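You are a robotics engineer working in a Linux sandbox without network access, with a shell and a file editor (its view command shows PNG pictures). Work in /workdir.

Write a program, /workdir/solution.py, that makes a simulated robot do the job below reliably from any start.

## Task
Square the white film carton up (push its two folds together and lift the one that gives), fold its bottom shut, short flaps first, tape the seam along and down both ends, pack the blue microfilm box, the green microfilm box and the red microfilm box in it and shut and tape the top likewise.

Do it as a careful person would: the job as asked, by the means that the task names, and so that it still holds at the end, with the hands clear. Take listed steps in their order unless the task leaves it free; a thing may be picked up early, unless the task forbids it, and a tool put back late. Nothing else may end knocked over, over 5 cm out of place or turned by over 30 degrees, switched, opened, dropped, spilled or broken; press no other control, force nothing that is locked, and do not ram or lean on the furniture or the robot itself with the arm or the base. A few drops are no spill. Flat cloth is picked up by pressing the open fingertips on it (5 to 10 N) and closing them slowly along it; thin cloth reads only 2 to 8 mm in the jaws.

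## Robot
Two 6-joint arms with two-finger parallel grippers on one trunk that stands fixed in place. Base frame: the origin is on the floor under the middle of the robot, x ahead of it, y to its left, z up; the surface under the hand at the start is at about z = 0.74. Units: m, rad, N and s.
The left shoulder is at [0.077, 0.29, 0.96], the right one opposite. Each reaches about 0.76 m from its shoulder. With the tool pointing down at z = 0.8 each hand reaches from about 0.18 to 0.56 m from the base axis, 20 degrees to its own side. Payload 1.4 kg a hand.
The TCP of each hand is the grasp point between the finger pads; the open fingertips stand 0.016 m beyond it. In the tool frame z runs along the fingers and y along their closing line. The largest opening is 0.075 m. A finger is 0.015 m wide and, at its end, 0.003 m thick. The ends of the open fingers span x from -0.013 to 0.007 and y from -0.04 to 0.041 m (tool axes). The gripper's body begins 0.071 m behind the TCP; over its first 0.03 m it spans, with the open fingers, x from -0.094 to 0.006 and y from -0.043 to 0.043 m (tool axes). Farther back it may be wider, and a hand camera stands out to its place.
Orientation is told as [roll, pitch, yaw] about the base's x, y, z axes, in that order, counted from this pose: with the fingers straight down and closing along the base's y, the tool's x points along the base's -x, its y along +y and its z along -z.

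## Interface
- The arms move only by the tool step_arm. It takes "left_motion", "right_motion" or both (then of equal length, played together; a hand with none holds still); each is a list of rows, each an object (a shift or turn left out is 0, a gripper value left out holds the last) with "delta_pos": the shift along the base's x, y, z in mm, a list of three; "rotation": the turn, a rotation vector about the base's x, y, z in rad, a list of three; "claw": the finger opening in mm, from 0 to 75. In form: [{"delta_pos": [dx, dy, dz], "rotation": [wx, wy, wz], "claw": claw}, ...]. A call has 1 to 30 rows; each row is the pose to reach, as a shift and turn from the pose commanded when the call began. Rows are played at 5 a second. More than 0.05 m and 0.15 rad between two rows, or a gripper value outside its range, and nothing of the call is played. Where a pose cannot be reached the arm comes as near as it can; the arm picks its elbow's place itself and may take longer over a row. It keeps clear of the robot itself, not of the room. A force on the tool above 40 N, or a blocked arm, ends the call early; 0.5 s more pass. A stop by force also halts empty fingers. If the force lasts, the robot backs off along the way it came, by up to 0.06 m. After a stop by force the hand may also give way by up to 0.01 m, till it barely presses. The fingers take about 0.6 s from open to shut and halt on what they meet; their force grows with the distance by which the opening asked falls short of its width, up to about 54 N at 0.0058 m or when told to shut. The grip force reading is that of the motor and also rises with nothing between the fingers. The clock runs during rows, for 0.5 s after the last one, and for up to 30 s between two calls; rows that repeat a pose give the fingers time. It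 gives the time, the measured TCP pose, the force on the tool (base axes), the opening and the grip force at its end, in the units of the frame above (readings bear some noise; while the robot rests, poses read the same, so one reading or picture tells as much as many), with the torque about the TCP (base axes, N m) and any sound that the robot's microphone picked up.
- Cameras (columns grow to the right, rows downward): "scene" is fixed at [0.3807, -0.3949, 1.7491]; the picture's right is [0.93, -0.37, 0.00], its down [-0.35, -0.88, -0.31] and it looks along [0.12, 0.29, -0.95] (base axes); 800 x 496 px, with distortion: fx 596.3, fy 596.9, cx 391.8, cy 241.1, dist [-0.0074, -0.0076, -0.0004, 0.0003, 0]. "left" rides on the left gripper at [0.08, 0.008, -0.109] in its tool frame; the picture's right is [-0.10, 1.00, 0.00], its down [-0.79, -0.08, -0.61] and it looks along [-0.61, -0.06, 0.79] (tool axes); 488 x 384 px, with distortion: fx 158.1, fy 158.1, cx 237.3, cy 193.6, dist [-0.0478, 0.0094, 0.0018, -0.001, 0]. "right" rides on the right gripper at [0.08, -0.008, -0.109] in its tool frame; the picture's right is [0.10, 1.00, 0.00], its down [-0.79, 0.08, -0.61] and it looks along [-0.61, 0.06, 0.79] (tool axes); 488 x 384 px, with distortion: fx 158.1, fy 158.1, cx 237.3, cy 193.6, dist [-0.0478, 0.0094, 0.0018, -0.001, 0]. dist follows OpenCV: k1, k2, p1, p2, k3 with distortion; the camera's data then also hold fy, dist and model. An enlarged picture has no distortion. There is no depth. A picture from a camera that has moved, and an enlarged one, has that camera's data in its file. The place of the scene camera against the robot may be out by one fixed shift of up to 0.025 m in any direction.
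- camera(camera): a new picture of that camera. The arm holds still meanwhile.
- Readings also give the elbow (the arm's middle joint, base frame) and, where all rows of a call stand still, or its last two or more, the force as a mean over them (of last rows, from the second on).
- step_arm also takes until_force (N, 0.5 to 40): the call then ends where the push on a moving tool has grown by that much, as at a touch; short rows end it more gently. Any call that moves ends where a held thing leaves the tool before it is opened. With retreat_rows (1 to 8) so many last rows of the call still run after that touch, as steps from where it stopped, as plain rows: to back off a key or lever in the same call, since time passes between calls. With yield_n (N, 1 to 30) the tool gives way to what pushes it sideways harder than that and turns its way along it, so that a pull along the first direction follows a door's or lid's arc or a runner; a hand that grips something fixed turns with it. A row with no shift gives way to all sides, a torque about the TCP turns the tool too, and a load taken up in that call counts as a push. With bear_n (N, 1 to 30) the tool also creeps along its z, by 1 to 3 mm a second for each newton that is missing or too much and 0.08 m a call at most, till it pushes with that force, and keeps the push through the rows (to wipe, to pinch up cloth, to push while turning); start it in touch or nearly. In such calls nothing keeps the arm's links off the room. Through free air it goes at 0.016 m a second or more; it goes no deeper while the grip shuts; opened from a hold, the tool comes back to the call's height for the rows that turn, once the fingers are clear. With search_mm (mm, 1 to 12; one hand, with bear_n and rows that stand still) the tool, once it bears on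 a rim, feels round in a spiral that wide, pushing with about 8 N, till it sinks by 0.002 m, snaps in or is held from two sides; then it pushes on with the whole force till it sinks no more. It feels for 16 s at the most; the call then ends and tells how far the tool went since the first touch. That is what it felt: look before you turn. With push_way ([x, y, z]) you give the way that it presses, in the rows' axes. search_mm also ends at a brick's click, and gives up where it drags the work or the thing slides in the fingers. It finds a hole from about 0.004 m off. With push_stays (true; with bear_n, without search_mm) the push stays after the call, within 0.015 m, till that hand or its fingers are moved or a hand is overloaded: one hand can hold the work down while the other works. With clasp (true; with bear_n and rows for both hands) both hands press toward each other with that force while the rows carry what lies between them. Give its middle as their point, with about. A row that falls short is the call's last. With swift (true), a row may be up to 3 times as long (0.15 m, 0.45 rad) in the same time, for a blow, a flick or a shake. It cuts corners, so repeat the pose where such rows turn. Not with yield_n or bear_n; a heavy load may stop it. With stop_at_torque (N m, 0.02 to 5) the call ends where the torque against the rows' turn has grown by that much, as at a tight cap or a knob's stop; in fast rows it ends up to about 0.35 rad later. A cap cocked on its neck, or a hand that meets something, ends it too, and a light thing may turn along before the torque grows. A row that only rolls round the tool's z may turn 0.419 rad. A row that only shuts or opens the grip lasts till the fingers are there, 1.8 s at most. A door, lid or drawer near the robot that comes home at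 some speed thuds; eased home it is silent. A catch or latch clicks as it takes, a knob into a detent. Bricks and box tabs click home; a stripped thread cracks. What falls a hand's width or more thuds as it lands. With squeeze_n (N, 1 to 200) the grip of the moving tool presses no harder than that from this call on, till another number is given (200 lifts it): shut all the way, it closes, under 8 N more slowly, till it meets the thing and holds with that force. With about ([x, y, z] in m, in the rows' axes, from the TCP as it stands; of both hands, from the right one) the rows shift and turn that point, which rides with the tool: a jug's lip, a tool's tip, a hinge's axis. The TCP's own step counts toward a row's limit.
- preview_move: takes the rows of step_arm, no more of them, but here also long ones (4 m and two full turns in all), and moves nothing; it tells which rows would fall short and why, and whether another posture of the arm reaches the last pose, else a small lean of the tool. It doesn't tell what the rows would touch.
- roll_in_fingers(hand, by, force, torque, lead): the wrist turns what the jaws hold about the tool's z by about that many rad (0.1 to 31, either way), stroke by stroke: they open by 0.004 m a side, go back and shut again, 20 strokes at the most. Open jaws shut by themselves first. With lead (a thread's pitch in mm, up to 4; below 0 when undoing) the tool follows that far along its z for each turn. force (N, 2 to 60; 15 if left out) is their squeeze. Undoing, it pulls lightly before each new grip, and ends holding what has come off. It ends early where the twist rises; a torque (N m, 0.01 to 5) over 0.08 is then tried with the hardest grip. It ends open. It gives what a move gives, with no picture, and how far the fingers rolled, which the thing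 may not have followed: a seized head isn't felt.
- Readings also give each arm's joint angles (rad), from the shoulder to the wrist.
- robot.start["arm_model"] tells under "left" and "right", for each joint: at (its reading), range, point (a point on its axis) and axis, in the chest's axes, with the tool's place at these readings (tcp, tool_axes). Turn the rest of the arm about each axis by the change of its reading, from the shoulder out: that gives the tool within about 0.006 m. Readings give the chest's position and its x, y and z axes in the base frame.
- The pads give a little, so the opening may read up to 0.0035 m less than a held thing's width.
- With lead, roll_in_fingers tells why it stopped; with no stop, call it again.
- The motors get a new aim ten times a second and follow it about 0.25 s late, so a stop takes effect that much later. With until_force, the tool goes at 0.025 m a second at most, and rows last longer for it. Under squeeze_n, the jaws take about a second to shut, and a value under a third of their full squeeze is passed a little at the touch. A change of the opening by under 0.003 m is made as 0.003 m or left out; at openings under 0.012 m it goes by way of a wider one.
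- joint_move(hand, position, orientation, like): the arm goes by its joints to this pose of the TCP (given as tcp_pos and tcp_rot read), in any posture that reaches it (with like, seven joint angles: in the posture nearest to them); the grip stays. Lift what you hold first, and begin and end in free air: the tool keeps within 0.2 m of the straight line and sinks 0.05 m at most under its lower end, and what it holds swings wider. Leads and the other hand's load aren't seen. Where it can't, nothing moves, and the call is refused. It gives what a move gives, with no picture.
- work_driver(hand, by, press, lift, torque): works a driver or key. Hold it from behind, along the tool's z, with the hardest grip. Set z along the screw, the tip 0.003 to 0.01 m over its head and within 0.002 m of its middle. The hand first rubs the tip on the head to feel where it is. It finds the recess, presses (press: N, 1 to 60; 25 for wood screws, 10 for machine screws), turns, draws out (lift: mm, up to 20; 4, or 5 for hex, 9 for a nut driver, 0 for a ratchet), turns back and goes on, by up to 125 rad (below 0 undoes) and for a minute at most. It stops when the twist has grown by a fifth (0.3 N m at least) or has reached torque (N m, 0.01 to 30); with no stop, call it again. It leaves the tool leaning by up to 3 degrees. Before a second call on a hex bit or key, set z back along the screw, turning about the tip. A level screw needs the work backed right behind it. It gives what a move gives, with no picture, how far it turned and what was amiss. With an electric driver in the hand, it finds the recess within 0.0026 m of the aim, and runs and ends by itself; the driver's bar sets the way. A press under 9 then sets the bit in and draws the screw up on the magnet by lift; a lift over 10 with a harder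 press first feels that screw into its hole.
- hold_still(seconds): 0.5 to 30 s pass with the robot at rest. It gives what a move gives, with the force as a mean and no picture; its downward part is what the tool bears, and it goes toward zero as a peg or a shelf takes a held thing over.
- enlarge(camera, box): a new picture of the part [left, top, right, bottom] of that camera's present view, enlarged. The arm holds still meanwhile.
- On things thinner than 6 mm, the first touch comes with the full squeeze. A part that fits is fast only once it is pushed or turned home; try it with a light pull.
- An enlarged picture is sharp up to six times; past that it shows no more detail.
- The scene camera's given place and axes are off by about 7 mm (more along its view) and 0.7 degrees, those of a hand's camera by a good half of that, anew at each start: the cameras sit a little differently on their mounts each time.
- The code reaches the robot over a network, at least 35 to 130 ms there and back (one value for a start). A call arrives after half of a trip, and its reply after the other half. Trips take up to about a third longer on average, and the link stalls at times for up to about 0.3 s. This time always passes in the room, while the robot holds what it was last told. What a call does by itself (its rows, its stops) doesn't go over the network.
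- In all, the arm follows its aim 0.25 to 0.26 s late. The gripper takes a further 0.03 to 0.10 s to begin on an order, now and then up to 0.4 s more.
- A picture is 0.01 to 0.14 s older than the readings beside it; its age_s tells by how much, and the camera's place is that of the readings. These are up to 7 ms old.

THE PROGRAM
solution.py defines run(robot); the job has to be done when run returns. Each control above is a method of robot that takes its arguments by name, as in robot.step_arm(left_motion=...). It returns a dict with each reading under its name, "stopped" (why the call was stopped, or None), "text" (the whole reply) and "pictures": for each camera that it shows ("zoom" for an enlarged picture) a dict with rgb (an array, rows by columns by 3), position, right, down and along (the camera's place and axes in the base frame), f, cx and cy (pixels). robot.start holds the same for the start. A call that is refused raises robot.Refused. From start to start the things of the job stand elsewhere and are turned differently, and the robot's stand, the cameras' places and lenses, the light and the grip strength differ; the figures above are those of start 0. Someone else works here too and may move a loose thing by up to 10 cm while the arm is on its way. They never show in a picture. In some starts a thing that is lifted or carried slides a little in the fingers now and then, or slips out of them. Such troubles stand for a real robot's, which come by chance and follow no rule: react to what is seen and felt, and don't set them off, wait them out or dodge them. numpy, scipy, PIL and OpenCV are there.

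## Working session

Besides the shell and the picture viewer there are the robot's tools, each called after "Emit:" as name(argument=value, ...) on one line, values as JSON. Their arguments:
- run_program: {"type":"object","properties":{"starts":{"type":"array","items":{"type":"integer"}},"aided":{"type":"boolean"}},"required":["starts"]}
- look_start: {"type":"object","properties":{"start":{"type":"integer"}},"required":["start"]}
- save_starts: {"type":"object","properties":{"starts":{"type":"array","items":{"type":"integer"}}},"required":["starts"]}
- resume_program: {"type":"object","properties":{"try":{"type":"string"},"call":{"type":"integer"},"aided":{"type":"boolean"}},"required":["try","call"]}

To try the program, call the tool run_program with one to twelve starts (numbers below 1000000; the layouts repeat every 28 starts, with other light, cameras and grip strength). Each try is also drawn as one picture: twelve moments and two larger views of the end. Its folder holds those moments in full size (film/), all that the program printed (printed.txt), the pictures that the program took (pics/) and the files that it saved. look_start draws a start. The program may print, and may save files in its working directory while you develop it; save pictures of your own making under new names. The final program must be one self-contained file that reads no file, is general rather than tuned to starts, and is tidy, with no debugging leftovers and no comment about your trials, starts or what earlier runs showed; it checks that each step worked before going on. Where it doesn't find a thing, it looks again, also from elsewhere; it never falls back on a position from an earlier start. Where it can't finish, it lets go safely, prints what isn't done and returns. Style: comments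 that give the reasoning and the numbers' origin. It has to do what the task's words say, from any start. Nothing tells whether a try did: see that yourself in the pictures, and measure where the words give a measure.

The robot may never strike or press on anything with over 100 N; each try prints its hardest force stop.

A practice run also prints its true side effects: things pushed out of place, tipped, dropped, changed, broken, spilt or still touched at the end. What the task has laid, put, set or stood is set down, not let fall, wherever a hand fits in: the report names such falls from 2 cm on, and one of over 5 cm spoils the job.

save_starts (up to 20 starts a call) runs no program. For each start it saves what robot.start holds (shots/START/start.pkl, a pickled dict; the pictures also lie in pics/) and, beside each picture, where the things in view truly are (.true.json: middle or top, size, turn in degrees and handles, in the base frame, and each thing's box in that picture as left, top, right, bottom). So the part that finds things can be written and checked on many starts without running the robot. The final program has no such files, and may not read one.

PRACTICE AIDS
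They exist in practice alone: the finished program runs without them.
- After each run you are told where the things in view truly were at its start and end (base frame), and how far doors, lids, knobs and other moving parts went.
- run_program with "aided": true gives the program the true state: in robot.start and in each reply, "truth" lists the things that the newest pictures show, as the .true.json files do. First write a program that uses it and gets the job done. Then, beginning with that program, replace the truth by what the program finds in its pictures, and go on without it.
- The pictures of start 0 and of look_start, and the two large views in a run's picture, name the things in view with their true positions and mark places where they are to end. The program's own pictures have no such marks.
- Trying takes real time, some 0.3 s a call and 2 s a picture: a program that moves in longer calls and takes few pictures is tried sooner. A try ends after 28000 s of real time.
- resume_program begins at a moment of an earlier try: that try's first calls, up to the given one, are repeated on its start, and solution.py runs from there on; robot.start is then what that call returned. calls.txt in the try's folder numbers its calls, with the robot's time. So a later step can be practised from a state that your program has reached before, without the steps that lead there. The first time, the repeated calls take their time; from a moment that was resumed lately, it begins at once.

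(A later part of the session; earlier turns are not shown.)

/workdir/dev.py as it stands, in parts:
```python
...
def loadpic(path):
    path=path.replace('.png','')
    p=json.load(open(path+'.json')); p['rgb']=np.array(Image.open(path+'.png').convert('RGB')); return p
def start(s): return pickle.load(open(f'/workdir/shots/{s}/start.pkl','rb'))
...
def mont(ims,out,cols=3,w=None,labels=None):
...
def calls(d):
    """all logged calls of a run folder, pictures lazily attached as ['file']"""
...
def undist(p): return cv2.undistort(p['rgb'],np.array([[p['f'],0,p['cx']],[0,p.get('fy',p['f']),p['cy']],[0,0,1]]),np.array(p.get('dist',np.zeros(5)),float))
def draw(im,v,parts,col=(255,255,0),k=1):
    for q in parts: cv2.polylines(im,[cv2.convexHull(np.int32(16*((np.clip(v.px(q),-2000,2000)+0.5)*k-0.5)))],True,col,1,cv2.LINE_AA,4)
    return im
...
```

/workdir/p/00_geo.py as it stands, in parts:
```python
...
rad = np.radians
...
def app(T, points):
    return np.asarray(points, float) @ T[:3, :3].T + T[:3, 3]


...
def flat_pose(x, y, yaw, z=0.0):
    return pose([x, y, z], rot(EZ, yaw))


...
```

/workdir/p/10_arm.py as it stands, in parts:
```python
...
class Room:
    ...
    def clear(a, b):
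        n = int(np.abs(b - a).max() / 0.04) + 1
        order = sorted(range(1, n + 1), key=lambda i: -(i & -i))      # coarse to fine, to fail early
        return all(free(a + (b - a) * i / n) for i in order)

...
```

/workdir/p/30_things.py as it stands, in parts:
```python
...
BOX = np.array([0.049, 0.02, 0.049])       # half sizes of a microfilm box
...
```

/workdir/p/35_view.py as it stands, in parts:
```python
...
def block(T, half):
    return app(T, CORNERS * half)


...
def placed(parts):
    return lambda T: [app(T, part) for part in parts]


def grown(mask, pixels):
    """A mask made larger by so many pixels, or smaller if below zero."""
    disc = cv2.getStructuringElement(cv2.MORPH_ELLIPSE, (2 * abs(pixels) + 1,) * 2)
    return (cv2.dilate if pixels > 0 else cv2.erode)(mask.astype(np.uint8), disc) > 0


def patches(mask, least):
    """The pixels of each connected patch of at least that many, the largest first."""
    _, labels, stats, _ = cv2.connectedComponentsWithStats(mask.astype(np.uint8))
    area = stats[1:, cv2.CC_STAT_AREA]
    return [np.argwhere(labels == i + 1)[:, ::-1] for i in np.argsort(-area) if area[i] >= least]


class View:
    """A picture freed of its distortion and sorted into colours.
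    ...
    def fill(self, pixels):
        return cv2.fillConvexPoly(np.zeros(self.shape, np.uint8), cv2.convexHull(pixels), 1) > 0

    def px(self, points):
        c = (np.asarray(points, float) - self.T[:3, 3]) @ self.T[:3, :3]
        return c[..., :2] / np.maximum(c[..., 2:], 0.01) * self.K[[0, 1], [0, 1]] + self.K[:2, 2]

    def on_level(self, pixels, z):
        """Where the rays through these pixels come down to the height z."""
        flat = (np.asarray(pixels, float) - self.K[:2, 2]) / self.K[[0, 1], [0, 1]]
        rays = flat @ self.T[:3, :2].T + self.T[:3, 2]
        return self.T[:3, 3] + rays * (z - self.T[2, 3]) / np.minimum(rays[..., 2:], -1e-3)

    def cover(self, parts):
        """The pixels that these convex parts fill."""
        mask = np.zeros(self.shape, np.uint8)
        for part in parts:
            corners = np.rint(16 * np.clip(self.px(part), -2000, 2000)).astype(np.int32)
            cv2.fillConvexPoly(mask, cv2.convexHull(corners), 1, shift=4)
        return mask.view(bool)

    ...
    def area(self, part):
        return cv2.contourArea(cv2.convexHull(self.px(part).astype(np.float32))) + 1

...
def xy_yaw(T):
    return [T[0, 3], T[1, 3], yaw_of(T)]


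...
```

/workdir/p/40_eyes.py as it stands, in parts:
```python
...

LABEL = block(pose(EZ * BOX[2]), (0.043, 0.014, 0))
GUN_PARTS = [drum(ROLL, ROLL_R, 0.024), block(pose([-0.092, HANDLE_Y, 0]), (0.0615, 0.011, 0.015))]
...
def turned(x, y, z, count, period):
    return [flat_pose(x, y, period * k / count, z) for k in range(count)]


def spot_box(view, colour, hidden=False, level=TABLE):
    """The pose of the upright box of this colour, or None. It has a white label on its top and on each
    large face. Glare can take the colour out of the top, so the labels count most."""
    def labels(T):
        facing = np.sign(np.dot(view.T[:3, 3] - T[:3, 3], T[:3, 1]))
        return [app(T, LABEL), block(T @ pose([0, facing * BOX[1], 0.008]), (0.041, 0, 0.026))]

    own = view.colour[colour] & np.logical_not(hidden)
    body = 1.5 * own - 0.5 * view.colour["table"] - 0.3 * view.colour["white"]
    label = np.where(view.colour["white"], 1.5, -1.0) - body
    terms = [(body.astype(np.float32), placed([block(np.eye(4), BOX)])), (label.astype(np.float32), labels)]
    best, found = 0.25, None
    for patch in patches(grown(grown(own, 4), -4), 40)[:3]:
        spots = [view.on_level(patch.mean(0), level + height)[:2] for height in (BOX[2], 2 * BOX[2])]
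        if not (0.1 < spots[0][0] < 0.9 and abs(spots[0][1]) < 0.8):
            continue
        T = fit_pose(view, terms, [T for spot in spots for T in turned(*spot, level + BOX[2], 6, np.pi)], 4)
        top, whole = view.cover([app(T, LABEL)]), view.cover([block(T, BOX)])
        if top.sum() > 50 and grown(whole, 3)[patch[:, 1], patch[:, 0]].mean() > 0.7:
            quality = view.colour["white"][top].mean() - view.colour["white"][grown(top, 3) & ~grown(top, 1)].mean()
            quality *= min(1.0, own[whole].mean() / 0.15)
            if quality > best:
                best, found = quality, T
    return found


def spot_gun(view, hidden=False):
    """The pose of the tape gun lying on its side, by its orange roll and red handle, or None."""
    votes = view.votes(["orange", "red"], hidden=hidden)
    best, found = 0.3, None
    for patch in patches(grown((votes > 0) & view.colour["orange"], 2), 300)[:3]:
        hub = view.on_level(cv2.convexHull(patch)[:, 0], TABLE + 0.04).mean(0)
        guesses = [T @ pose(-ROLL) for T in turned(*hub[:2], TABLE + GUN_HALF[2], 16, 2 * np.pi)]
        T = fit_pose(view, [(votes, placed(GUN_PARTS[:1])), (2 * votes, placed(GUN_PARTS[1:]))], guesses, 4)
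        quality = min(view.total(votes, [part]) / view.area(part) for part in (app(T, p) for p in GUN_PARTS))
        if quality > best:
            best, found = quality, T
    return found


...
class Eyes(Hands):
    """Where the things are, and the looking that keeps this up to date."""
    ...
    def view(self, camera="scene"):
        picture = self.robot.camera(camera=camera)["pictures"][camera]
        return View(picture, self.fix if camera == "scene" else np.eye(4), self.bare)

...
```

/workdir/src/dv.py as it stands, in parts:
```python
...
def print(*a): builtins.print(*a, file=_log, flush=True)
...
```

```bash
cd /workdir && cat > t2.py <<'E'
exec(open('dev.py').read())
class R: pass
ims=[]
_fp=fit_pose; got=[]
def fit_pose(*a):
    T=_fp(*a); got.append(T); return T
for s,k in [(10,'blue'),(10,'green'),(17,'green'),(21,'red'),(25,'blue'),(3,'green'),(19,'green'),(0,'red')]:
    d='runs/051_start%d'%s
    L=[c for c in calls(d) if 'file' in c]; r=R(); r.start=start(s); b=Eyes(r)
    c=[c for c in L if c['tag']=='hover '+k][0]; p=loadpic(c['file']); v=View(p,np.eye(4),b.bare); got.clear()
    X=spot_box(v,k); im=cv2.resize(undist(p),None,fx=3,fy=3,interpolation=cv2.INTER_CUBIC)
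    for T in got: draw(im,v,[block(T,BOX),app(T,LABEL)],k=3); print(s,k,xy_yaw(T),X is None)
    t=L[-1]['truth'][k+' microfilm box']; T=flat_pose(*t['centre'][:2],rad(t['yaw']),0.789); draw(im,v,[block(T,BOX),app(T,LABEL)],(255,0,255),k=3)
    u,w=(v.px(T[:3,3])*3).astype(int); ims.append(im[w-170:w+230,u-200:u+200])
mont(ims,'a.jpg',4,400)
E
python3 t2.py
```

```text
10 blue [np.float64(0.2356114568451353), np.float64(0.2192769734989946), 0.6835987755982986] True
10 green [np.float64(0.37719926827523864), np.float64(-0.07629680564888819), -0.14920367320510336] True
17 green [np.float64(0.4994061318191536), np.float64(0.07001276086956854), -3.1087902047863905] True
21 red [np.float64(0.4757959171042705), np.float64(-0.030014604293712846), 1.003598775598299] True
25 blue [np.float64(0.43074603408318274), np.float64(-0.06013371262852012), 0.46079632679489657] True
3 green [np.float64(0.41954114237054396), np.float64(0.0351559115242083), 2.2907963267948968] True
19 green [np.float64(0.45263487334079705), np.float64(0.014921776010456828), 2.0943951023931953] False
0 red [np.float64(0.40359915612466435), np.float64(0.14767959838235056), 1.1771975511965975] False
0 red [np.float64(0.53080424963845), np.float64(-0.011708047956879297), 0.2471975511965975] False
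0 red [np.float64(0.5372149579038682), np.float64(-0.021130296441365527), 0.17] False
```

View /workdir/v/a.jpg

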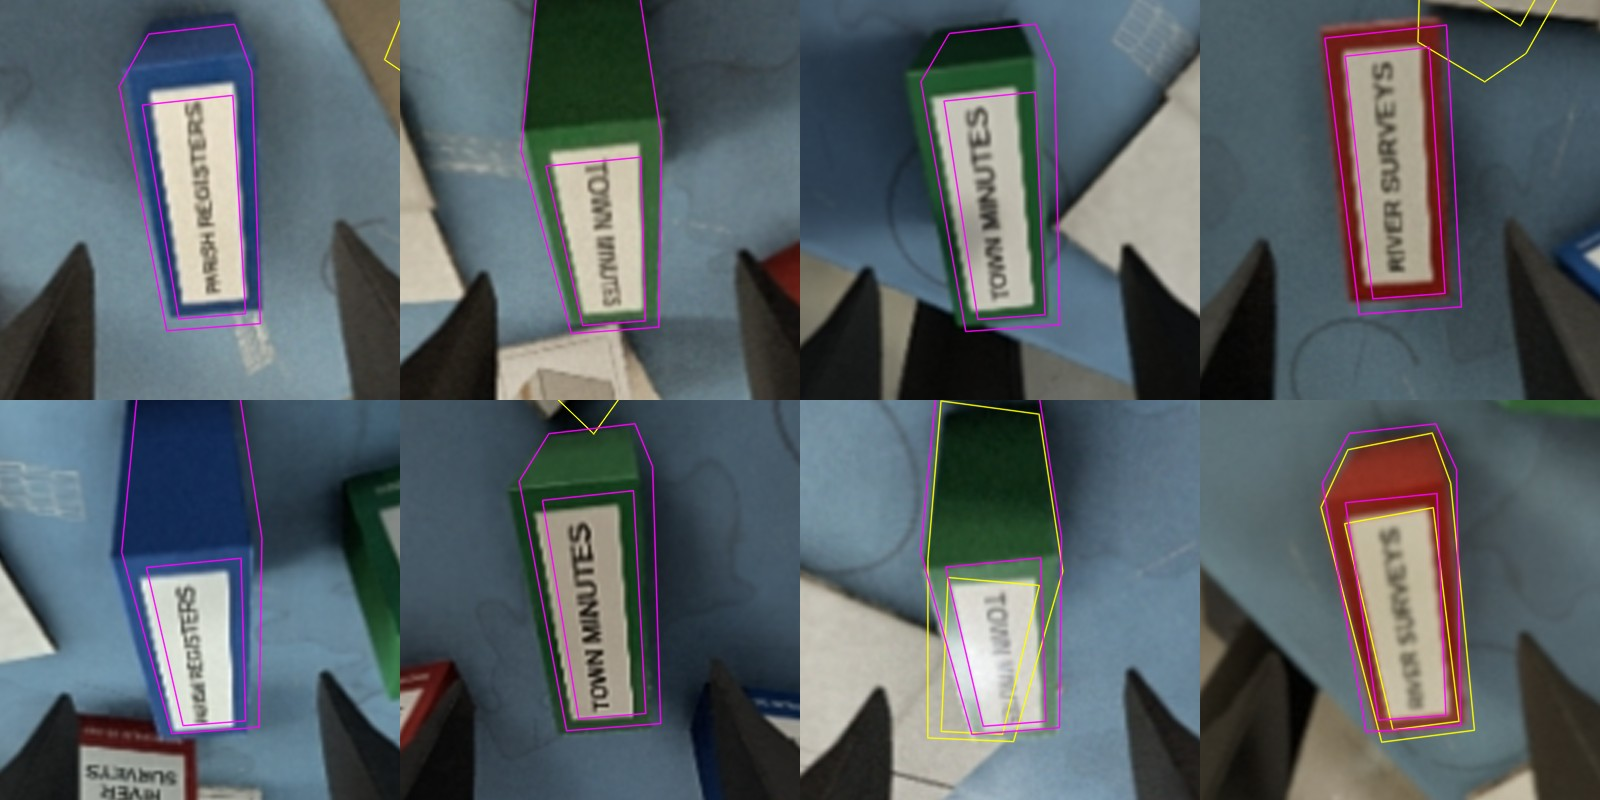

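```bash
cd /workdir && python3 - <<'E'
s=open('p/40_eyes.py').read()
a=s.index('    own = view.colour[colour] &'); b=s.index('def spot_gun')
s=s[:a]+'''    own, white = view.colour[colour] & np.logical_not(hidden), view.colour["white"]
    _, numbers, stats, _ = cv2.connectedComponentsWithStats(white.astype(np.uint8), connectivity=4)
    best, found = 0.25, None
    for patch in patches(grown(grown(own, 4), -4), 40)[:3]:
        spots = [view.on_level(patch.mean(0), level + height)[:2] for height in (BOX[2], 2 * BOX[2])]
        if not (0.1 < spots[0][0] < 0.9 and abs(spots[0][1]) < 0.8):
            continue
        # A label is white amid the colour, or a small patch of white beside it; carton and floor are large.
        guesses = [T for spot in spots for T in turned(*spot, level + BOX[2], 6, np.pi)]
        hull, size = view.fill(patch), view.area(block(guesses[0], BOX))
        label = white & (hull | (stats[numbers, cv2.CC_STAT_AREA] < size) & grown(hull, int(size ** 0.5 / 2)))
        body = (1.5 * own - 0.5 * view.colour["table"] - 0.3 * white).astype(np.float32)
        T = fit_pose(view, [(body, placed([block(np.eye(4), BOX)])),
                            (np.where(label, 1.5, -1.0).astype(np.float32) - body, labels)], guesses, 4)
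        top, whole = view.cover([app(T, LABEL)]), view.cover([block(T, BOX)])
        if top.sum() > 50 and grown(whole, 3)[patch[:, 1], patch[:, 0]].mean() > 0.7:
            quality = white[top].mean() - white[grown(top, 3) & ~grown(top, 1)].mean()
            quality *= min(1.0, own[whole].mean() / 0.15)
            if quality > best:
                best, found = quality, T
    return found


'''+s[b:]
s=s.replace("(0.043, 0.014, 0)","(0.042, 0.0135, 0)")
open('p/40_eyes.py','w').write(s)
E
time python3 t1.py
```

```text
 0 n6 e0.30 l0.45 C(-3 -1 -0) L(1 -2 0) (1 -2 -2) (0 -2 2) (1 0 -1) G   None   | (9 -3 0)(7 -7 -0) b(4 -4 5) g(3 -1 5) r(0 -4 5)
 1 n5 e0.35 l0.45 C(-4 -4 -0) L(-2 -4 -0) (-4 -1 1) (-4 -2 0) (-3 -1 0) G(0 -1 2) | (21 17 6)(7 -15 2) b(6 -3 5) g(-3 1 2)
10 n5 e0.30 l0.44 C(-7 0 -0) L(-7 -4 -1) (-2 -3 2) (-4 -2 0) (-2 -5 -2) G   None   | (12 -5 3) b(-4 -2 1) g(-6 1 2) r(6 0 -0)
12 n6 e0.20 l0.39 C(0 -1 -1) L(0 -3 -1) (-1 -2 -0) (-2 -2 -0) (-1 0 -4) G   None   | (4 -15 0)(6 -12 0) b(1 -5 2) g(1 3 2) r(4 -2 1)
17 n5 e0.25 l0.54 C(4 1 -1) L(8 0 0) (2 -2 0) (3 0 -2) (2 -2 1) G   None   | (1 19 2)(-4 5 2) b(-3 3 2) g(0 4 2) r(-1 -1 2)
19 n4 e0.30 l0.40 C(-1 -2 -1) L? (-3 -2 0) (-2 -2 -2) (-2 0 -2) G   None   | (2 -10 0)(14 -10 -4) b(3 1 1) g(-6 -11 -16) r(-2 1 0)
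21 n5 e0.20 l0.39 C(1 6 -1) L(-4 4 -0) (-2 0 -2) (1 -1 -0) (-3 1 -1) G(-1 19 0) | (-6 -1 3)(-4 -8 2) b(3 -3 0) g(3 -4 -1) r(3 -3 -0)
23 n6 e0.30 l0.54 C(4 2 -0) L(8 6 1) (1 5 -2) (2 5 2) (3 6 0) G(13 4 1) | (-13 7 2)(-3 10 6) b(1 1 1) g(-2 1 0) r(2 -1 -1)
25 n6 e0.30 l0.44 C(-5 3 -0) L(-2 -4 -0) (-2 0 -1) (-2 -2 0) (-5 -2 -2) G   None   | (10 -9 1)(4 5 6) b(4 -2 1) g(-2 -4 -0)
 3 n5 e0.19 l0.49 C(-6 -4 -1) L(-6 -11 -1) (-2 -2 -2) (-4 -4 -2) (-4 -10 1) G   None   | (18 -9 -1)(10 -10 -4) b(2 -5 0) g(4 2 1) r(5 -1 2)
real	0m24.447s
user	0m24.477s
sys	0m0.635s
```

```bash
cd /workdir; ls -lt src old | head -70
```

```text
old:
total 152
-rw-r--r-- 1 agent agent  374 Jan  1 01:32 t9.py
-rw-r--r-- 1 agent agent  974 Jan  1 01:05 t8.py
-rw-r--r-- 1 agent agent 2267 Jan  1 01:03 t7.py
-rw-r--r-- 1 agent agent  514 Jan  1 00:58 t6.py
-rw-r--r-- 1 agent agent  232 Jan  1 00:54 e25.py
-rw-r--r-- 1 agent agent 1091 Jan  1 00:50 e26.py
-rw-r--r-- 1 agent agent  398 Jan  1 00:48 t5.py
-rw-r--r-- 1 agent agent 1237 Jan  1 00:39 e24.py
-rw-r--r-- 1 agent agent  777 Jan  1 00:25 e23.py
-rw-r--r-- 1 agent agent  893 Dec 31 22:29 e22.py
-rw-r--r-- 1 agent agent  892 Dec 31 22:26 e21.py
-rw-r--r-- 1 agent agent 1338 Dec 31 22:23 e20.py
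-rw-r--r-- 1 agent agent  868 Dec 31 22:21 e19.py
-rw-r--r-- 1 agent agent  139 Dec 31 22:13 mk.sh
-rw-r--r-- 1 agent agent  563 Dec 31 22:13 res.py
-rw-r--r-- 1 agent agent 1376 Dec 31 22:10 e18.py
-rw-r--r-- 1 agent agent 1003 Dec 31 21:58 e17.py
-rw-r--r-- 1 agent agent 1396 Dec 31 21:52 e16.py
-rw-r--r-- 1 agent agent 1096 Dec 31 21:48 t4.py
-rw-r--r-- 1 agent agent  907 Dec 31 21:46 e15.py
-rw-r--r-- 1 agent agent 1783 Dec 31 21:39 e14.py
-rw-r--r-- 1 agent agent 2804 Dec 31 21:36 e13.py
-rw-r--r-- 1 agent agent  838 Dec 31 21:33 t3.py
-rw-r--r-- 1 agent agent 3252 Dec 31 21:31 e12.py
-rw-r--r-- 1 agent agent  249 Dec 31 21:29 mks.py
-rw-r--r-- 1 agent agent 3256 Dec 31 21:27 e11.py
-rw-r--r-- 1 agent agent 2172 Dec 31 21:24 e10.py
-rw-r--r-- 1 agent agent 1854 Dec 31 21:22 e9.py
-rw-r--r-- 1 agent agent  485 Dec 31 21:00 t2.py
-rw-r--r-- 1 agent agent 2046 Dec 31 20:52 e8.py
-rw-r--r-- 1 agent agent 1441 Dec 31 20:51 t1.py
-rw-r--r-- 1 agent agent 1729 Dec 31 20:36 e7.py
-rw-r--r-- 1 agent agent 1240 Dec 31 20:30 e6.py
-rw-r--r-- 1 agent agent 1288 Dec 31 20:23 e5.py
-rw-r--r-- 1 agent agent  598 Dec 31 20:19 e4.py
-rw-r--r-- 1 agent agent 1061 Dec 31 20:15 e3.py
-rw-r--r-- 1 agent agent 1865 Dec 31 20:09 e2.py
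-rw-r--r-- 1 agent agent  774 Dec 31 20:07 e1.py

src:
total 60
-rw-r--r-- 1 agent agent 1240 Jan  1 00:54 ro.py
-rw-r--r-- 1 agent agent  584 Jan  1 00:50 res.py
-rw-r--r-- 1 agent agent 1843 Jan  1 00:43 cl.py
-rw-r--r-- 1 agent agent 3556 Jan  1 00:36 dv.py
-rw-r--r-- 1 agent agent  750 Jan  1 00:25 tp.py
-rw-r--r-- 1 agent agent 1955 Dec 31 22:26 gun.py
-rw-r--r-- 1 agent agent  561 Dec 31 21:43 t.py
-rw-r--r-- 1 agent agent 4848 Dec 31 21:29 bot.py
-rw-r--r-- 1 agent agent 1667 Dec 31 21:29 s.py
-rw-r--r-- 1 agent agent 2578 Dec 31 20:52 hit.py
-rw-r--r-- 1 agent agent 1666 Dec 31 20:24 s6.py
-rw-r--r-- 1 agent agent  109 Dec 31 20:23 quiet.py
-rw-r--r-- 1 agent agent 1185 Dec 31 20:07 cam.py
-rw-r--r-- 1 agent agent 2259 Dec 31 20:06 kin.py
```

```bash
cd /workdir && for f in old/e6.py old/e7.py old/e8.py src/ro.py old/e26.py src/cl.py src/gun.py src/tp.py old/e22.py old/e23.py; do echo "#### $f"; cat $f; done
```

```text
#### old/e6.py
def run(robot):
    b=Bot(robot,START6)
    u=np.array([0,-1.,0]); v=np.array([1.,0,0])
    def W(tag):
        b.look(); T=b.truth
        a=[T[n]['now'] for n in ('carton left wall','carton right wall') if n in b.seen]
        print(tag,a,T['carton']['centre'],T['carton']['yaw'],T['carton']['tilt'],b.r['time_s']); return a[0]
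    def RR(t): return rot(v,t)@rot(EY,-0.4)@DOWN
    TR=lambda p,t: tip_pose(p,RR(t),(0,0.003,0.016))
    W('start')
    c=np.array(b.truth['carton']['centre']); hinge=c+u*0.12+EZ*0.002
    def arc(d,r=0.155,o=0.004):
        a=np.radians(d); return TR(hinge+r*(u*np.cos(a)+EZ*np.sin(a))+o*(u*np.sin(a)-EZ*np.cos(a)),np.interp(d,[0,50,90,170],[0.5,0.7,0.7,0.4]))
    def sweep(a0,a1,dd=8): b.go(right=[arc(d,np.interp(d,[20,60],[0.163,0.155])) for d in np.linspace(a0,a1,int(abs(a1-a0)/dd)+2)[1:]])
    cur=86
    for d,t in ((88,0),(88,3),(88,25),(110,0),(110,10),(130,0),(130,10),(145,10)):
        sweep(cur,d)
        if t: b.r=robot.hold_still(seconds=t)
        a=W('bent %d %d'%(d,t)); 
        sweep(d,70,5)
        b.go(right=[arc(x,0.155+(70-x)*0.0007) for x in np.linspace(70,20,12)[1:]])
        cur=W('    off')
        b.go(right=arc(cur-3,0.195)); b.go(right=arc(cur-3,0.163),step=0.01); cur-=3
#### old/e7.py
def run(robot):
    b=Bot(robot,START6)
    T=b.cmd['left'].copy(); T[2,3]+=0.04; T[0,3]-=0.02; b.go(left=T); b.cmd['left']=b.at('left'); b.cmd['right']=b.at('right')
    b.look(); t=b.truth['carton']; y=np.radians(t['yaw']); c=np.array(t['centre']); c[2]=0.74
    u=np.array([np.cos(y),np.sin(y),0]); v=np.cross(EZ,u)
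    P=lambda a,bb,z: c+u*a+v*bb+EZ*z
    def F(tag):
        b.look(); b2=b.seen; b.look('right'); o=tag
        for n in sorted(set(b2+b.seen)):
            t=b.truth[n]
            if 'bottom' in n or n=='carton left wall': o+=' %s=%.1f'%(n.split()[1][:2]+n.split()[2][0],t['now'])
        print(o,b.truth['carton']['centre'],b.truth['carton']['yaw'],b.r['time_s'])
    RL=tool_R([0.45,-0.45,-0.77],[-1,0.6,0])
    b.go(left=pose([0.29,0.0,0.85],b.cmd['left'][:3,:3])); b.swing(left=pose([0.3,0.1,1.0],RL))
    b.swing(left=tip_pose(P(-0.04,0.0,0.22),RL),claw={'left':50}); b.go(left=tip_pose(P(-0.04,0.0,0.168),RL),step=0.01); b.rep(); F('pin')
    RR=tool_R(v*0.6-u*0.45-EZ*0.6,-EZ)
    def arc(d,r=0.065):
        a=np.radians(d); return tip_pose(P(0.12-r*np.sin(a)+0.008*np.cos(a),-0.0545-r*np.cos(a)-0.008*np.sin(a),0.07),tool_R(-u*np.interp(d,[0,90,140],[0.7,0.15,0.0])+v*np.interp(d,[0,90,140],[0.1,0.7,0.8])-EZ*0.65,-EZ-v))
    b.go(right=pose([0.45,-0.35,0.88],b.cmd['right'][:3,:3])); b.swing(right=arc(-30)); b.rep()
    cur=-30
    def sweep(d):
        nonlocal cur
        b.go(right=[arc(x) for x in np.linspace(cur,d,int(abs(d-cur)/10)+2)[1:]]); cur=d
    for d,t in ((45,10),(90,0),(90,15),(115,15),(135,3),(135,15)):
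        sweep(d)
        if t: b.r=robot.hold_still(seconds=t)
        F('bent %d %d'%(d,t)); sweep(d-75); F('   off')
    b.r=robot.hold_still(seconds=30); F('30 s later')
#### old/e8.py
def run(robot):
    b=Bot(robot,START6)
    T=b.cmd['left'].copy(); T[2,3]+=0.04; T[0,3]-=0.02; b.go(left=T); b.cmd['left']=b.at('left'); b.cmd['right']=b.at('right')
    b.look(); t=b.truth['carton']; y=np.radians(t['yaw']); c=np.array(t['centre']); c[2]=0.74
    u=np.array([np.cos(y),np.sin(y),0]); v=np.cross(EZ,u)
    C=pose(c+EZ*0.0885,np.column_stack([u,v,EZ]))
    P=lambda a,bb,z: c+u*a+v*bb+EZ*z
    def F(tag):
        b.look(); b2=b.seen; b.look('right'); o=tag
        for n in sorted(set(b2+b.seen)):
            t=b.truth[n]
            if 'back bottom' in n or n=='carton left wall': o+=' %s=%.1f'%(n.split()[1][:2]+n.split()[2][0],t['now'])
        print(o,b.truth['carton']['centre'],b.truth['carton']['yaw'],b.r['time_s'],((b.at('right')-b.cmd['right'])[:3,3]*1e3).round())
    RL=tool_R([0.6,-0.5,-0.65],[-1,0.6,0])
    b.go(left=pose([0.29,0.0,0.85],b.cmd['left'][:3,:3])); b.swing(left=pose([0.3,0.1,1.0],RL))
    b.swing(left=tip_pose(P(-0.07,0.02,0.22),RL),claw={'left':50}); b.go(left=tip_pose(P(-0.07,0.02,0.166),RL),step=0.01); b.rep(); F('pin')
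    def arc(d,r=0.07):
        a=np.radians(d); p=np.radians(np.interp(d,[0,90,140],[65,50,38]))
        z=v*np.cos(p)-EZ*np.sin(p)
        return tip_pose(P(0.03,-0.058-r*np.cos(a)-0.006*np.sin(a),0.1735-r*np.sin(a)+0.006*np.cos(a)),tool_R(z,-u))
    for d in (-20,45,90,115,130):
        q,e=solve(b.arm['right'],arc(d)); print(d,q,round(e,4),nearest(arm_points(b.arm['right'],q,0),{**carton_boxes(C,{'bB':d}),**TABLE})[:2])
    b.go(right=pose([0.45,-0.35,0.95],b.cmd['right'][:3,:3])); b.swing(right=pose(arc(-20)[:3,3]+[0,0,0.05],arc(-20)[:3,:3])); b.go(right=arc(-20)); b.rep()
    cur=-20
    def sweep(d):
        nonlocal cur
        b.go(right=[arc(x) for x in np.linspace(cur,d,int(abs(d-cur)/10)+2)[1:]]); cur=d
    for d,t in ((45,10),(90,0),(90,15),(110,15),(130,3),(130,15)):
        sweep(d)
        if t: b.r=robot.hold_still(seconds=t)
        F('bent %d %d'%(d,t)); sweep(max(-20,d-85)); F('   off')
    b.r=robot.hold_still(seconds=30); F('30 s later')
#### src/ro.py
def roll(b,F,P,edge,hang,x_end,y_end=None,p0=30,g=66,cam=(1,1),N=7):
    """F: frame on the table under the carton's middle; P: pivot (x,z) in it; edge: x of the far edge; x_end: where that edge ends"""
    def H(K,back,N=0,L=0): return [loaded(b.arm[h],K@clasp(SIDE[h],p0,g,cam=c,back=back),[(TIP,K[:3,1]*SIDE[h]*N-EZ*L)]) for h,c in zip(HANDS,cam)]
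    K=F@pose([P[0],0,P[1]])
    for h,T in zip(HANDS,H(K,0.025)): b.travel(h,T,0.0,margin=0.015)
    b.go(*H(K,0.0),step=0.012); b.go(*H(K,0,N),step=0.005,rest=2); b.F('clasped',('scene',))
    v=np.array([P[0]-edge,0,P[1]]); R=np.linalg.norm(v)
    E=pose([x_end,F[1,3] if y_end is None else y_end,0.74]); arc=[E@pose(rot(EY,rad(t))@v) for t in np.linspace(hang,90,5)]
    up=F@pose([P[0]+0.04,0,R+0.012]); over=pose([arc[0][0,3]-0.01,arc[0][1,3],0.74+R+0.012])
    def go(Ks,**k): L=[H(k_,0,N,0.6) for k_ in Ks]; b.go([l[0] for l in L],[l[1] for l in L],**k)
    go([up],step=0.008); b.F('lifted',('scene',)); go([over],step=0.015,rest=2); b.F('over',('scene',)); b.wait(0.5);  b.F('over',('scene',))
    go(arc,step=0.008,rest=1); b.F('down',('scene',))
    b.go(*H(arc[-1],0.004),step=0.006); b.go(*H(arc[-1],0.025),step=0.015); b.F('set',('scene',)); print(b.tube()[:3,3]); b.world()
#### old/e26.py
def run(robot):
    b=Dev(robot); b.look()
    for p,g,cam,w,N in ((55,45,(1,1),0.0,6),(55,45,(1,1),0.03,6),(55,45,(-1,1),0.0,10),(30,60,(1,1),0.0,6),(30,60,(1,1),0.03,6),(30,70,(1,1),0.0,6),(30,70,(1,1),0.0,10)):
        W=work_frame(b); b.world(); K=moved(W,-EZ*0.05)
        def H(K,back,N=0,L=0): return [loaded(b.arm[h],K@clasp(SIDE[h],p,g,cam=c,back=back),[(TIP,K[:3,1]*SIDE[h]*N-EZ*L)]) for h,c in zip(HANDS,cam)]
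        try:
            for h,T in zip(HANDS,H(K,0.025)): b.travel(h,T,w,margin=0.015)
        except Failed as e: print(p,g,cam,e); continue
        b.go(*H(K,0.0),step=0.01); b.go(*H(K,0,N),step=0.005,rest=2)
        tips=lambda: np.array([app(inv(K)@b.at(h),TIP)*1e3 for h in HANDS]).round().tolist()
        t0=tips(); b.go(*H(raised(K,0.02),0,N,0.6),step=0.005,rest=2); b.look(); z=b.tube()[2,3]; t1=tips(); b.wait(3); b.look()
        print(p,g,cam,w,N,t0,t1,'lift',round(z-0.884,3),round(b.tube()[2,3]-0.884,3),b.reply['left_ft_force'],b.reply['right_ft_force'])
        b.go(*H(K,0,N),step=0.005,rest=1); b.go(*H(K,0.0),step=0.005); b.go(*H(K,0.025),step=0.01)
#### src/cl.py
def work_frame(b):
    """top middle of the standing carton: x across away from robot, y along the seam to the left"""
    b.look(); C=b.tube(); y=-C[:3,0] if C[1,0]<0 else C[:3,0]; y=unit([y[0],y[1],0])
    return pose(C[:3,3]+EZ*0.058,np.column_stack([np.cross(y,EZ),y,EZ]))
def presser(h,x=-0.052,y=0.066,e=49.5,s=-1,gam=-8):
    e=rad(e); g=rad(gam); return tip_pose([x,-s*y,h],axes([np.sin(g)*np.cos(e),-s*np.cos(g)*np.cos(e),-np.sin(e)],[0,0,1]),(-0.006,0,0.016))
def far_grip(th,back=0,tilt=55,r=0.06,y=0.095,flip=1,s=1):
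    th=rad(th); g=rad(tilt); d=EZ*np.cos(th)-EX*np.sin(th); n=EX*np.cos(th)+EZ*np.sin(th)
    return backed(pose(EX*0.085+n*0.00175+d*r+EY*y*s,axes(-d*np.cos(g)-s*EY*np.sin(g),flip*d)),back)
def near_push(th,y=0.0,lean=30,r=0.07,w=0.07,dz=0,s=-1):
    th=rad(th); g=rad(lean); d=EZ*np.cos(th)+EX*np.sin(th); n=-EX*np.cos(th)+EZ*np.sin(th)
    R=axes([0,-s*np.sin(g),-np.cos(g)],[0,s,0])
    return tip_pose(-EX*0.085+n*0.0035+d*r+EY*y+EX*w/2+EZ*dz,R)
def flap_grip(side,th,back=0,tilt=55,r=0.05,y=0.1,flip=-1,s=1):
    """side +1 far, -1 near; s = end from which the hand comes"""
    th=rad(th); g=rad(tilt); d=EZ*np.cos(th)-side*EX*np.sin(th); n=side*EX*np.cos(th)+EZ*np.sin(th)
    z=-d*np.cos(g)-s*EY*np.sin(g)
    return backed(pose(side*EX*0.085+n*0.00175+d*r+EY*y*s,axes(z,flip*(d*np.sin(g)-s*EY*np.cos(g)))),back)
def holder(h,y=0.09,lean=45,x=0.0,s=1,sg=1,pitch=0):
    g=rad(lean); return tip_pose([x,y,h],rot(EY,-rad(pitch))@axes([0,-s*np.sin(g),-np.cos(g)],[0,sg*s,0]))
def clasp(s,p,g=55,half=0.1235,cam=1,back=0):
    """hand on side s (+1 left) with both fingertips on the end wall; p pitch (0 forward, 90 down)"""
    p,g=rad(p),rad(g); z=np.array([np.cos(g)*np.cos(p),-s*np.sin(g),-np.cos(g)*np.sin(p)])
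    return tip_pose(s*EY*(half+back),axes(z,-cam*s*EY),(0.007 if cam>0 else -0.006,0,0.016))
#### src/gun.py
ROLLER=np.array([0.141,-0.05,0.0])
def gun_grasp(flip,xg,al=90,deep=0.008):
    al=rad(al); z=EX*np.cos(al)-EZ*np.sin(al); x=flip*(EX*np.sin(al)+EZ*np.cos(al))
    return pose(np.array([xg,-0.017,0])+z*deep,axes(z,x))
def gun_at(p,t,phi):
    """gun pose with roller centre at p, travel t, lean phi (deg)"""
    phi=rad(phi); return tip_pose(p,axes(np.cross(EZ,t),-EZ*np.cos(phi)-t*np.sin(phi)),ROLLER)
GUN=np.array([(x,-0.017,0,0.016) for x in np.linspace(-0.14,-0.03,6)]+[(0.034+0.03*np.cos(a),0.0075+0.03*np.sin(a),0,0.029) for a in np.arange(8)*np.pi/4]+[(x,y,z,0.0125) for x,y in ((0.141,-0.05),(0.137,-0.03),(0.11,-0.028)) for z in (-0.016,0.016)])
def carried(B,G): return np.c_[app(inv(G),B[:,:3]),B[:,3]]
def ft(b,h): print('   F',np.array(b.reply[h+'_ft_force']),np.array(b.reply[h+'_ft_torque']),'w',b.width(h),'rot lag',np.degrees(rotvec(b.at(h)[:3,:3]@b.aim[h][:3,:3].T)).round(1))
CAM=np.array([0.08,0.0,-0.109]); CAMZ=unit([-0.61,0,0.79])
def zoom_at(b,cam,P,half=60):
    r=b.robot.camera(camera=cam); c=Cam(r['pictures'][cam]); u,v=c.px(P); H,W=c.rgb.shape[:2]
    u=np.clip(u,half,W-half); v=np.clip(v,half*0.75,H-half*0.75)
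    return b.robot.enlarge(camera=cam,box=[int(u-half),int(v-half*0.75),int(u+half),int(v+half*0.75)])
def jac(arm,q):
    T,P=arm.chain(q); J=[]
    for i in range(6):
        d=q.copy(); d[i]+=1e-5; U=arm.fk(d); J.append(np.r_[U[:3,3]-T[:3,3],rotvec(U[:3,:3]@T[:3,:3].T)]/1e-5)
    return np.array(J).T
def jl(b,h):
    a=b.arm[h]; q=a.ik(b.at(h),-1); q0=a.ik(b.aim[h],-1)
    tau=jac(a,q).T@np.r_[b.reply[h+'_ft_force'],b.reply[h+'_ft_torque']]
    print('   JL',h,'dq',np.degrees(q-q0).round(2),'tau',tau.round(2),'F',b.reply[h+'_ft_force'])
KJ=np.array([300,350,350,17,13.5,11.5])
def loaded(arm,T,loads):
    """loads: (point in tool frame, force on the tool in base axes)"""
    q=arm.ik(T,-1); w=np.zeros(6)
    for p,f in loads: w+=np.r_[f,np.cross(T[:3,:3]@p,f)]
    return arm.fk(q-jac(arm,q).T@w/KJ)
#### src/tp.py
def taper(b,h,G,W):
    Gi=inv(G)
    def aim(y,z,phi,f=(0,0),x=0):
        return loaded(b.arm[h],W@gun_at(np.array([x,y,z]),EY,phi)@G,[(app(Gi,[0.02,0,0]),-4.3*EZ),(app(Gi,ROLLER),W[:3,:3]@np.array([0,f[0],f[1]]))])
    def st(tag,cams=('scene',)):
        snd=[l for l in b.reply['text'].split('\n') if 'heard' in l]
        b.look(); T=b.truth; p=app(inv(W)@b.at(h)@Gi,ROLLER)
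        print(tag,'roller',(p*1e3).round(),'F',b.reply[h+'_ft_force'],'C',T['carton']['centre'],T['carton']['yaw'],[(n.split()[1][:2]+n.split()[2][0],t['now']) for n,t in T.items() if 'flap' in n and 1.5<abs(t['now']) and abs(t['now']-90)>1],snd)
    def go(*a,step=0.005,rest=1,**k): return b.line(**{h:aim(*a,**k)},step=step,turn=0.05,rest=rest)
    return aim,st,go
#### old/e22.py
def run(robot):
    b=Dev(robot); h='right'; G=gun_grasp(1,-0.05); W=work_frame(b); Gi=inv(G)
    def aim(y,z,phi,f=(0,0)):
        return loaded(b.arm[h],W@gun_at(np.array([0,y,z]),EY,phi)@G,[(app(Gi,[0.02,0,0]),-4.3*EZ),(app(Gi,ROLLER),W[:3,:3]@np.array([0,f[0],f[1]]))])
    def st(tag,z=True):
        b.F(tag,('scene',)); p=app(inv(W)@b.at(h)@Gi,ROLLER); print('   roller',p); jl(b,h)
        if z: zoom_at(b,'scene',app(W,[0,-0.06,-0.01]),90); zoom_at(b,'left',app(W,[0,-0.06,0.02]),70)
    def go(*a,step=0.01): b.line(right=aim(*a),step=step,turn=0.04,rest=2)
    go(-0.04,0.08,5); st('lift')
    go(-0.3,0.08,-20,step=0.02); st('away')
    b.move('left',[b.at('left'),raised(b.at('left'),0.03)],step=0.01); st('left off'); b.wait(20); st('later',False)
    print(b.robot.camera(camera='scene')['text'])
    print([t for n,t in b.truth.items() if 'flap' not in n and 'wall' not in n])
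#### old/e23.py
def run(robot):
    b=Dev(robot); h='right'; G=gun_grasp(1,-0.05); W=work_frame(b); aim,st,go=taper(b,h,G,W)
    go(-0.16,-0.05,-25); go(-0.136,-0.05,-25,(-3,0)); st('press')
    go(-0.136,-0.025,-25,(-3,0)); st('up')
    go(-0.136,0.0,-20,(-3,0)); st('up')
    go(-0.134,0.016,-10,(-2,0)); st('up'); go(-0.12,0.019,5); st('corner')
    go(-0.11,0.016,15,(0,3)); st('on')
    for y in (-0.09,-0.07,-0.05): go(y,0.016,15,(0,3)); st('along'); zoom_at(b,'scene',app(W,[0,-0.06,-0.01]),80)
    b.move('left',[b.at('left'),raised(b.at('left'),0.03),moved(b.at('left'),[-0.03,0.25,0.05])],step=0.02); st('left off')
    for y in (-0.02,0.01,0.04,0.07,0.1): go(y,0.016,15,(0,3)); st('along')
    zoom_at(b,'scene',app(W,[0,-0.02,-0.01]),100); zoom_at(b,'left',app(W,[0,0.06,0.0]),90)
```

```bash
cd /workdir && for f in old/e14.py old/e16.py old/e17.py old/e18.py src/s.py; do echo "#### $f"; cut -c1-400 $f; done; cat lg.sh sh.py
```

```text
#### old/e14.py
def up(T,z): return pose(T[:3,3]+EZ*z,T[:3,:3])
def back(T,d): return pose(T[:3,3]-T[:3,2]*d,T[:3,:3])
def F(b,tag,cams=('scene','left','right')):
    seen=set()
    for c in cams: b.look(c); seen|=set(b.seen)
    o=tag
    for n in sorted(seen):
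        t=b.truth[n]
        if 'now' in t and abs(t['now'])>2.5 and n not in ('carton back wall','carton right wall'): o+=' %s=%.1f'%(n.split()[1][:2]+n.split()[2][0],t['now'])
    t=b.truth['carton']; print(o,t['centre'],t['yaw'],t['tilt'],b.r['time_s'],*[((b.at(h)-b.cmd[h])[:3,3]*1e3).round() for h in HANDS])
def run(robot):
    b=Bot(robot,START)
    b.go(claw={'right':25},hold=3); b.go(right=pose(b.cmd['right'][:3,3]+[-0.01,-0.03,0.045],rot(EY,-0.35)@rot(EX,0.2)@b.cmd['right'][:3,:3]))
    b.swing(right=pose([0.35,-0.33,1.08],tool_R([0.3,0.6,-0.7],[0,-1,0])),claw={'right':25})
    b.look(); T=b.truth
    l=np.array(T['carton left wall']['centre']); r=np.array(T['carton right wall']['centre']); m=(l+r)/2; U=unit(r-l)
    def arc(d,s):
        u=-s*U; H=m-u*0.12+EZ*0.0545
        a=np.radians(d); t=np.radians(np.interp(d,[0,60,90,140],[58,50,40,22]))
        return tip_pose(H+0.06*(u*np.sin(a)+EZ*np.cos(a))+0.005*(EZ*np.sin(a)-u*np.cos(a)),tool_R(u*np.sin(t)-EZ*np.cos(t),-u),(-0.004,0,0.016))
    b.swing(left=arc(-25,-1),right=arc(-25,1),claw={'left':0,'right':0}); cur=-25
    def sweep(d):
        nonlocal cur
        D=np.linspace(cur,d,int(abs(d-cur)/10)+2)[1:]
        b.go(left=[arc(x,-1) for x in D],right=[arc(x,1) for x in D]); cur=d
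    for d,t in ((20,0),(45,0),(90,0),(90,15),(110,1),(110,15),(130,1),(130,15)):
        sweep(d)
        if t: b.r=b.robot.hold_still(seconds=t)
        F(b,'bent %d %d'%(d,t)); sweep(max(-20,d-70)); F(b,'   off')
    b.r=b.robot.hold_still(seconds=30); F(b,'30 s later')
#### old/e16.py
def gun_pose(b):
    t=b.truth['tape gun'] if 'tape gun' in b.truth else [t for n,t in b.truth.items() if 'gun' in n][0]
    return flat_pose(*t['centre'][:2],rad(t['yaw']),0.769)
def ft(b,h): print('   F',np.array(b.reply[h+'_ft_force']),np.array(b.reply[h+'_ft_torque']),'w',b.width(h),'rot lag',np.degrees(rotvec(b.at(h)[:3,:3]@b.aim[h][:3,:3].T)).round(1))
def run(robot):
    b=Dev(robot); h='right'
    b.travel('left',pose([0.25,0.4,1.0],DOWN),ignore=())
    b.travel(h,pose([0.28,-0.3,1.02],DOWN)); b.F('start'); b.world(); print([t for n,t in b.truth.items() if 'gun' in n])
    T=gun_pose(b); G=gun_grasp(-1,-0.085)
    b.travel(h,raised(T@G,0.07),0.06); ft(b,h); b.move(h,T@G,step=0.01); b.jaws(h,0); b.F('grip'); ft(b,h)
    b.move(h,raised(T@G,0.04),step=0.01,rest=3); b.F('lift'); ft(b,h)
    T2=flat_pose(0.42,-0.6,rad(50),0.769)
    b.move(h,raised(T2@G,0.04)); b.move(h,T2@G,step=0.008); b.jaws(h,0.06); b.move(h,raised(T2@G,0.09)); b.F('put'); b.world()
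    T=gun_pose(b); G=gun_grasp(1,-0.05)
    b.travel(h,raised(T@G,0.07),0.06); b.move(h,T@G,step=0.01); b.jaws(h,0); b.F('grip'); ft(b,h)
    b.move(h,raised(T@G,0.1),step=0.015,rest=3); b.F('lift'); ft(b,h)
    del b.boxes['gun']; b.load[h]=carried(GUN,G)
    b.boxes={k:v for k,v in b.boxes.items() if k[0]!='c' or k=='chest'}
    b.travel(h,gun_at(np.array([0.5,-0.33,0.82]),EY,15)@G); b.wait(1); b.F('upright'); ft(b,h)
#### old/e17.py
def run(robot):
    b=Dev(robot); h='right'; G=gun_grasp(1,-0.05)
    b.aim[h]=gun_at(np.array([0.5,-0.33,0.82]),EY,15)@G
    b.travel('left',pose([0.3,0.05,0.88],axes([0.45,-0.6,-0.55],[0,0,-1])),0.075)
    def rp(): return app(b.at(h)@inv(G),ROLLER)
    def st(tag):
        b.F(tag,('scene',)); ft(b,h); print('   roller',rp()); zoom_at(b,'left',rp(),50)
    def go(x,y,z,phi,tilt=0,step=0.005):
        T=gun_at(np.array([x,y,z]),EY,phi)@G; T[:3,:3]=rot(EY,rad(tilt))@T[:3,:3]
        b.line(right=T,step=step,turn=0.04,rest=3)
    go(0.5,-0.36,0.81,25,0,0.02)
    go(0.5,-0.36,0.74,25,4); go(0.5,-0.36,0.715,25,10); b.wait(2); st('press')
    go(0.5,-0.32,0.715,25,10); st('moved')
    go(0.5,-0.30,0.73,45,6); st('45')
    go(0.5,-0.26,0.73,45,6); st('moved')
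    go(0.5,-0.24,0.83,20); st('up')
    go(0.5,-0.55,0.83,0,0,0.02); go(0.5,-0.55,0.72,0,5); st('table'); go(0.5,-0.5,0.72,0,5); st('moved'); go(0.5,-0.48,0.83,0)
    go(0.5,-0.1,0.9,0,0,0.03)
    zoom_at(b,'scene',[0.5,-0.4,0.755],130)
#### old/e18.py
def run(robot):
    b=Dev(robot); b.F('start'); b.world(); W=work_frame(b)
    FG=lambda th,bk=0,side=1: W@flap_grip(side,th,bk,80)
    b.travel('left',FG(0,0.07),0.03,margin=0.02)
    b.travel('right',W@presser(0.075),0,margin=0.015)
    b.move('right',W@presser(-0.004),step=0.01,rest=2); W=work_frame(b)
    b.line(left=FG(0),step=0.01); b.jaws('left',0)
    b.line(left=[FG(t) for t in np.linspace(0,55,12)[1:]],turn=0.09)
    b.move('right',W@presser(0.075),step=0.02); b.world()
    b.travel('right',pose([0.3,-0.45,1.0],DOWN),0.06,margin=0.015)
    W=flat_pose(0.44,-0.16,0,W[2,3]); b.line(left=FG(55),step=0.01)
    b.line(left=[FG(t) for t in (60,65,70,75,80)],turn=0.09); b.F('F 80'); b.wait(8)
    b.line(left=[FG(t) for t in (75,70,65,60,55)],turn=0.09)
    b.jaws('left',0.02); b.line(left=FG(52,0.06),step=0.015); b.F('F free'); b.world(); W=work_frame(b)
    b.travel('left',FG(0,0.06,-1),0.03,margin=0.015); b.line(left=FG(0,0,-1),step=0.01); b.jaws('left',0)
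    b.line(left=[FG(t,0,-1) for t in np.linspace(0,80,17)[1:]],turn=0.09); b.F('N 80'); b.wait(8)
    b.line(left=[FG(t,0,-1) for t in (75,70,65,60,55)],turn=0.09)
    b.jaws('left',0.02); b.line(left=FG(52,0.06,-1),step=0.015); b.F('N free'); b.world(); W=work_frame(b)
    b.travel('left',W@holder(0.07),0.065,margin=0.015); b.F('above')
    b.move('left',W@holder(-0.012),step=0.008); b.F('shut')
#### src/s.py
START = {'arm_model': {'left': {'at': [-0.62605, 0.07906, 0.0, 1.61932, 1.43641, 1.579, -0.62343], 'range': [[-2.58309, 3.01942], [-1.53589, 2.05949], [0.0, 0.0], [0.03491, 3.05433], [-1.53589, 1.53589], [0.03491, 3.10669], [-2.05949, 2.05949]], 'point': [[0.06, 0.3, -0.0409], [0.0762, 0.3117, 0.0], [0.0762, 0.3117, 0.0], [0.0931, 0.3239, 0.2632], [0.2962, 0.4708, 0.2915], [0.3286, 0.4943, 0.2178]
d=$(ls -dt /workdir/runs/* | head -1); cat $(find $d -name log.txt)
# usage: sh.py [-r run] [-c cols] [-w width] [-b l,t,r,b] items...   item: call number, or glob word such as scene
import os
if os.path.exists('/workdir/v/a.jpg'): os.remove('/workdir/v/a.jpg')
exec(open('/workdir/dev.py').read())
import argparse
p=argparse.ArgumentParser(); p.add_argument('-r'); p.add_argument('-c',type=int,default=2); p.add_argument('-w',type=int,default=600); p.add_argument('-b'); p.add_argument('-n',type=int); p.add_argument('items',nargs='*')
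a=p.parse_args()
d=glob.glob('/workdir/runs/%03d_*'%int(a.r))[0] if a.r else last()
F=[]
key=lambda f:int(os.path.basename(f).split('_')[0])
for i in a.items:
    if i.isdigit(): F+=glob.glob(d+'/pics/%03d_*.png'%int(i))
    elif i=='film': F+=sorted(glob.glob(d+'/film/*.png'))
    else: F+=[f for f in sorted(glob.glob(d+'/pics/*%s*.png'%i),key=key) if key(f)]
if a.n: F=F[-a.n:]
ims=[]
for f in F:
    im=np.array(Image.open(f).convert('RGB'))
    if a.b and ('scene' in f or 'film' in f):
        l,t,r,b=map(int,a.b.split(',')); im=im[t:b,l:r]
    ims.append(im)
mont(ims,'a.jpg',a.c,a.w,[os.path.basename(f)[:-4] for f in F]); print(d,len(F))
```

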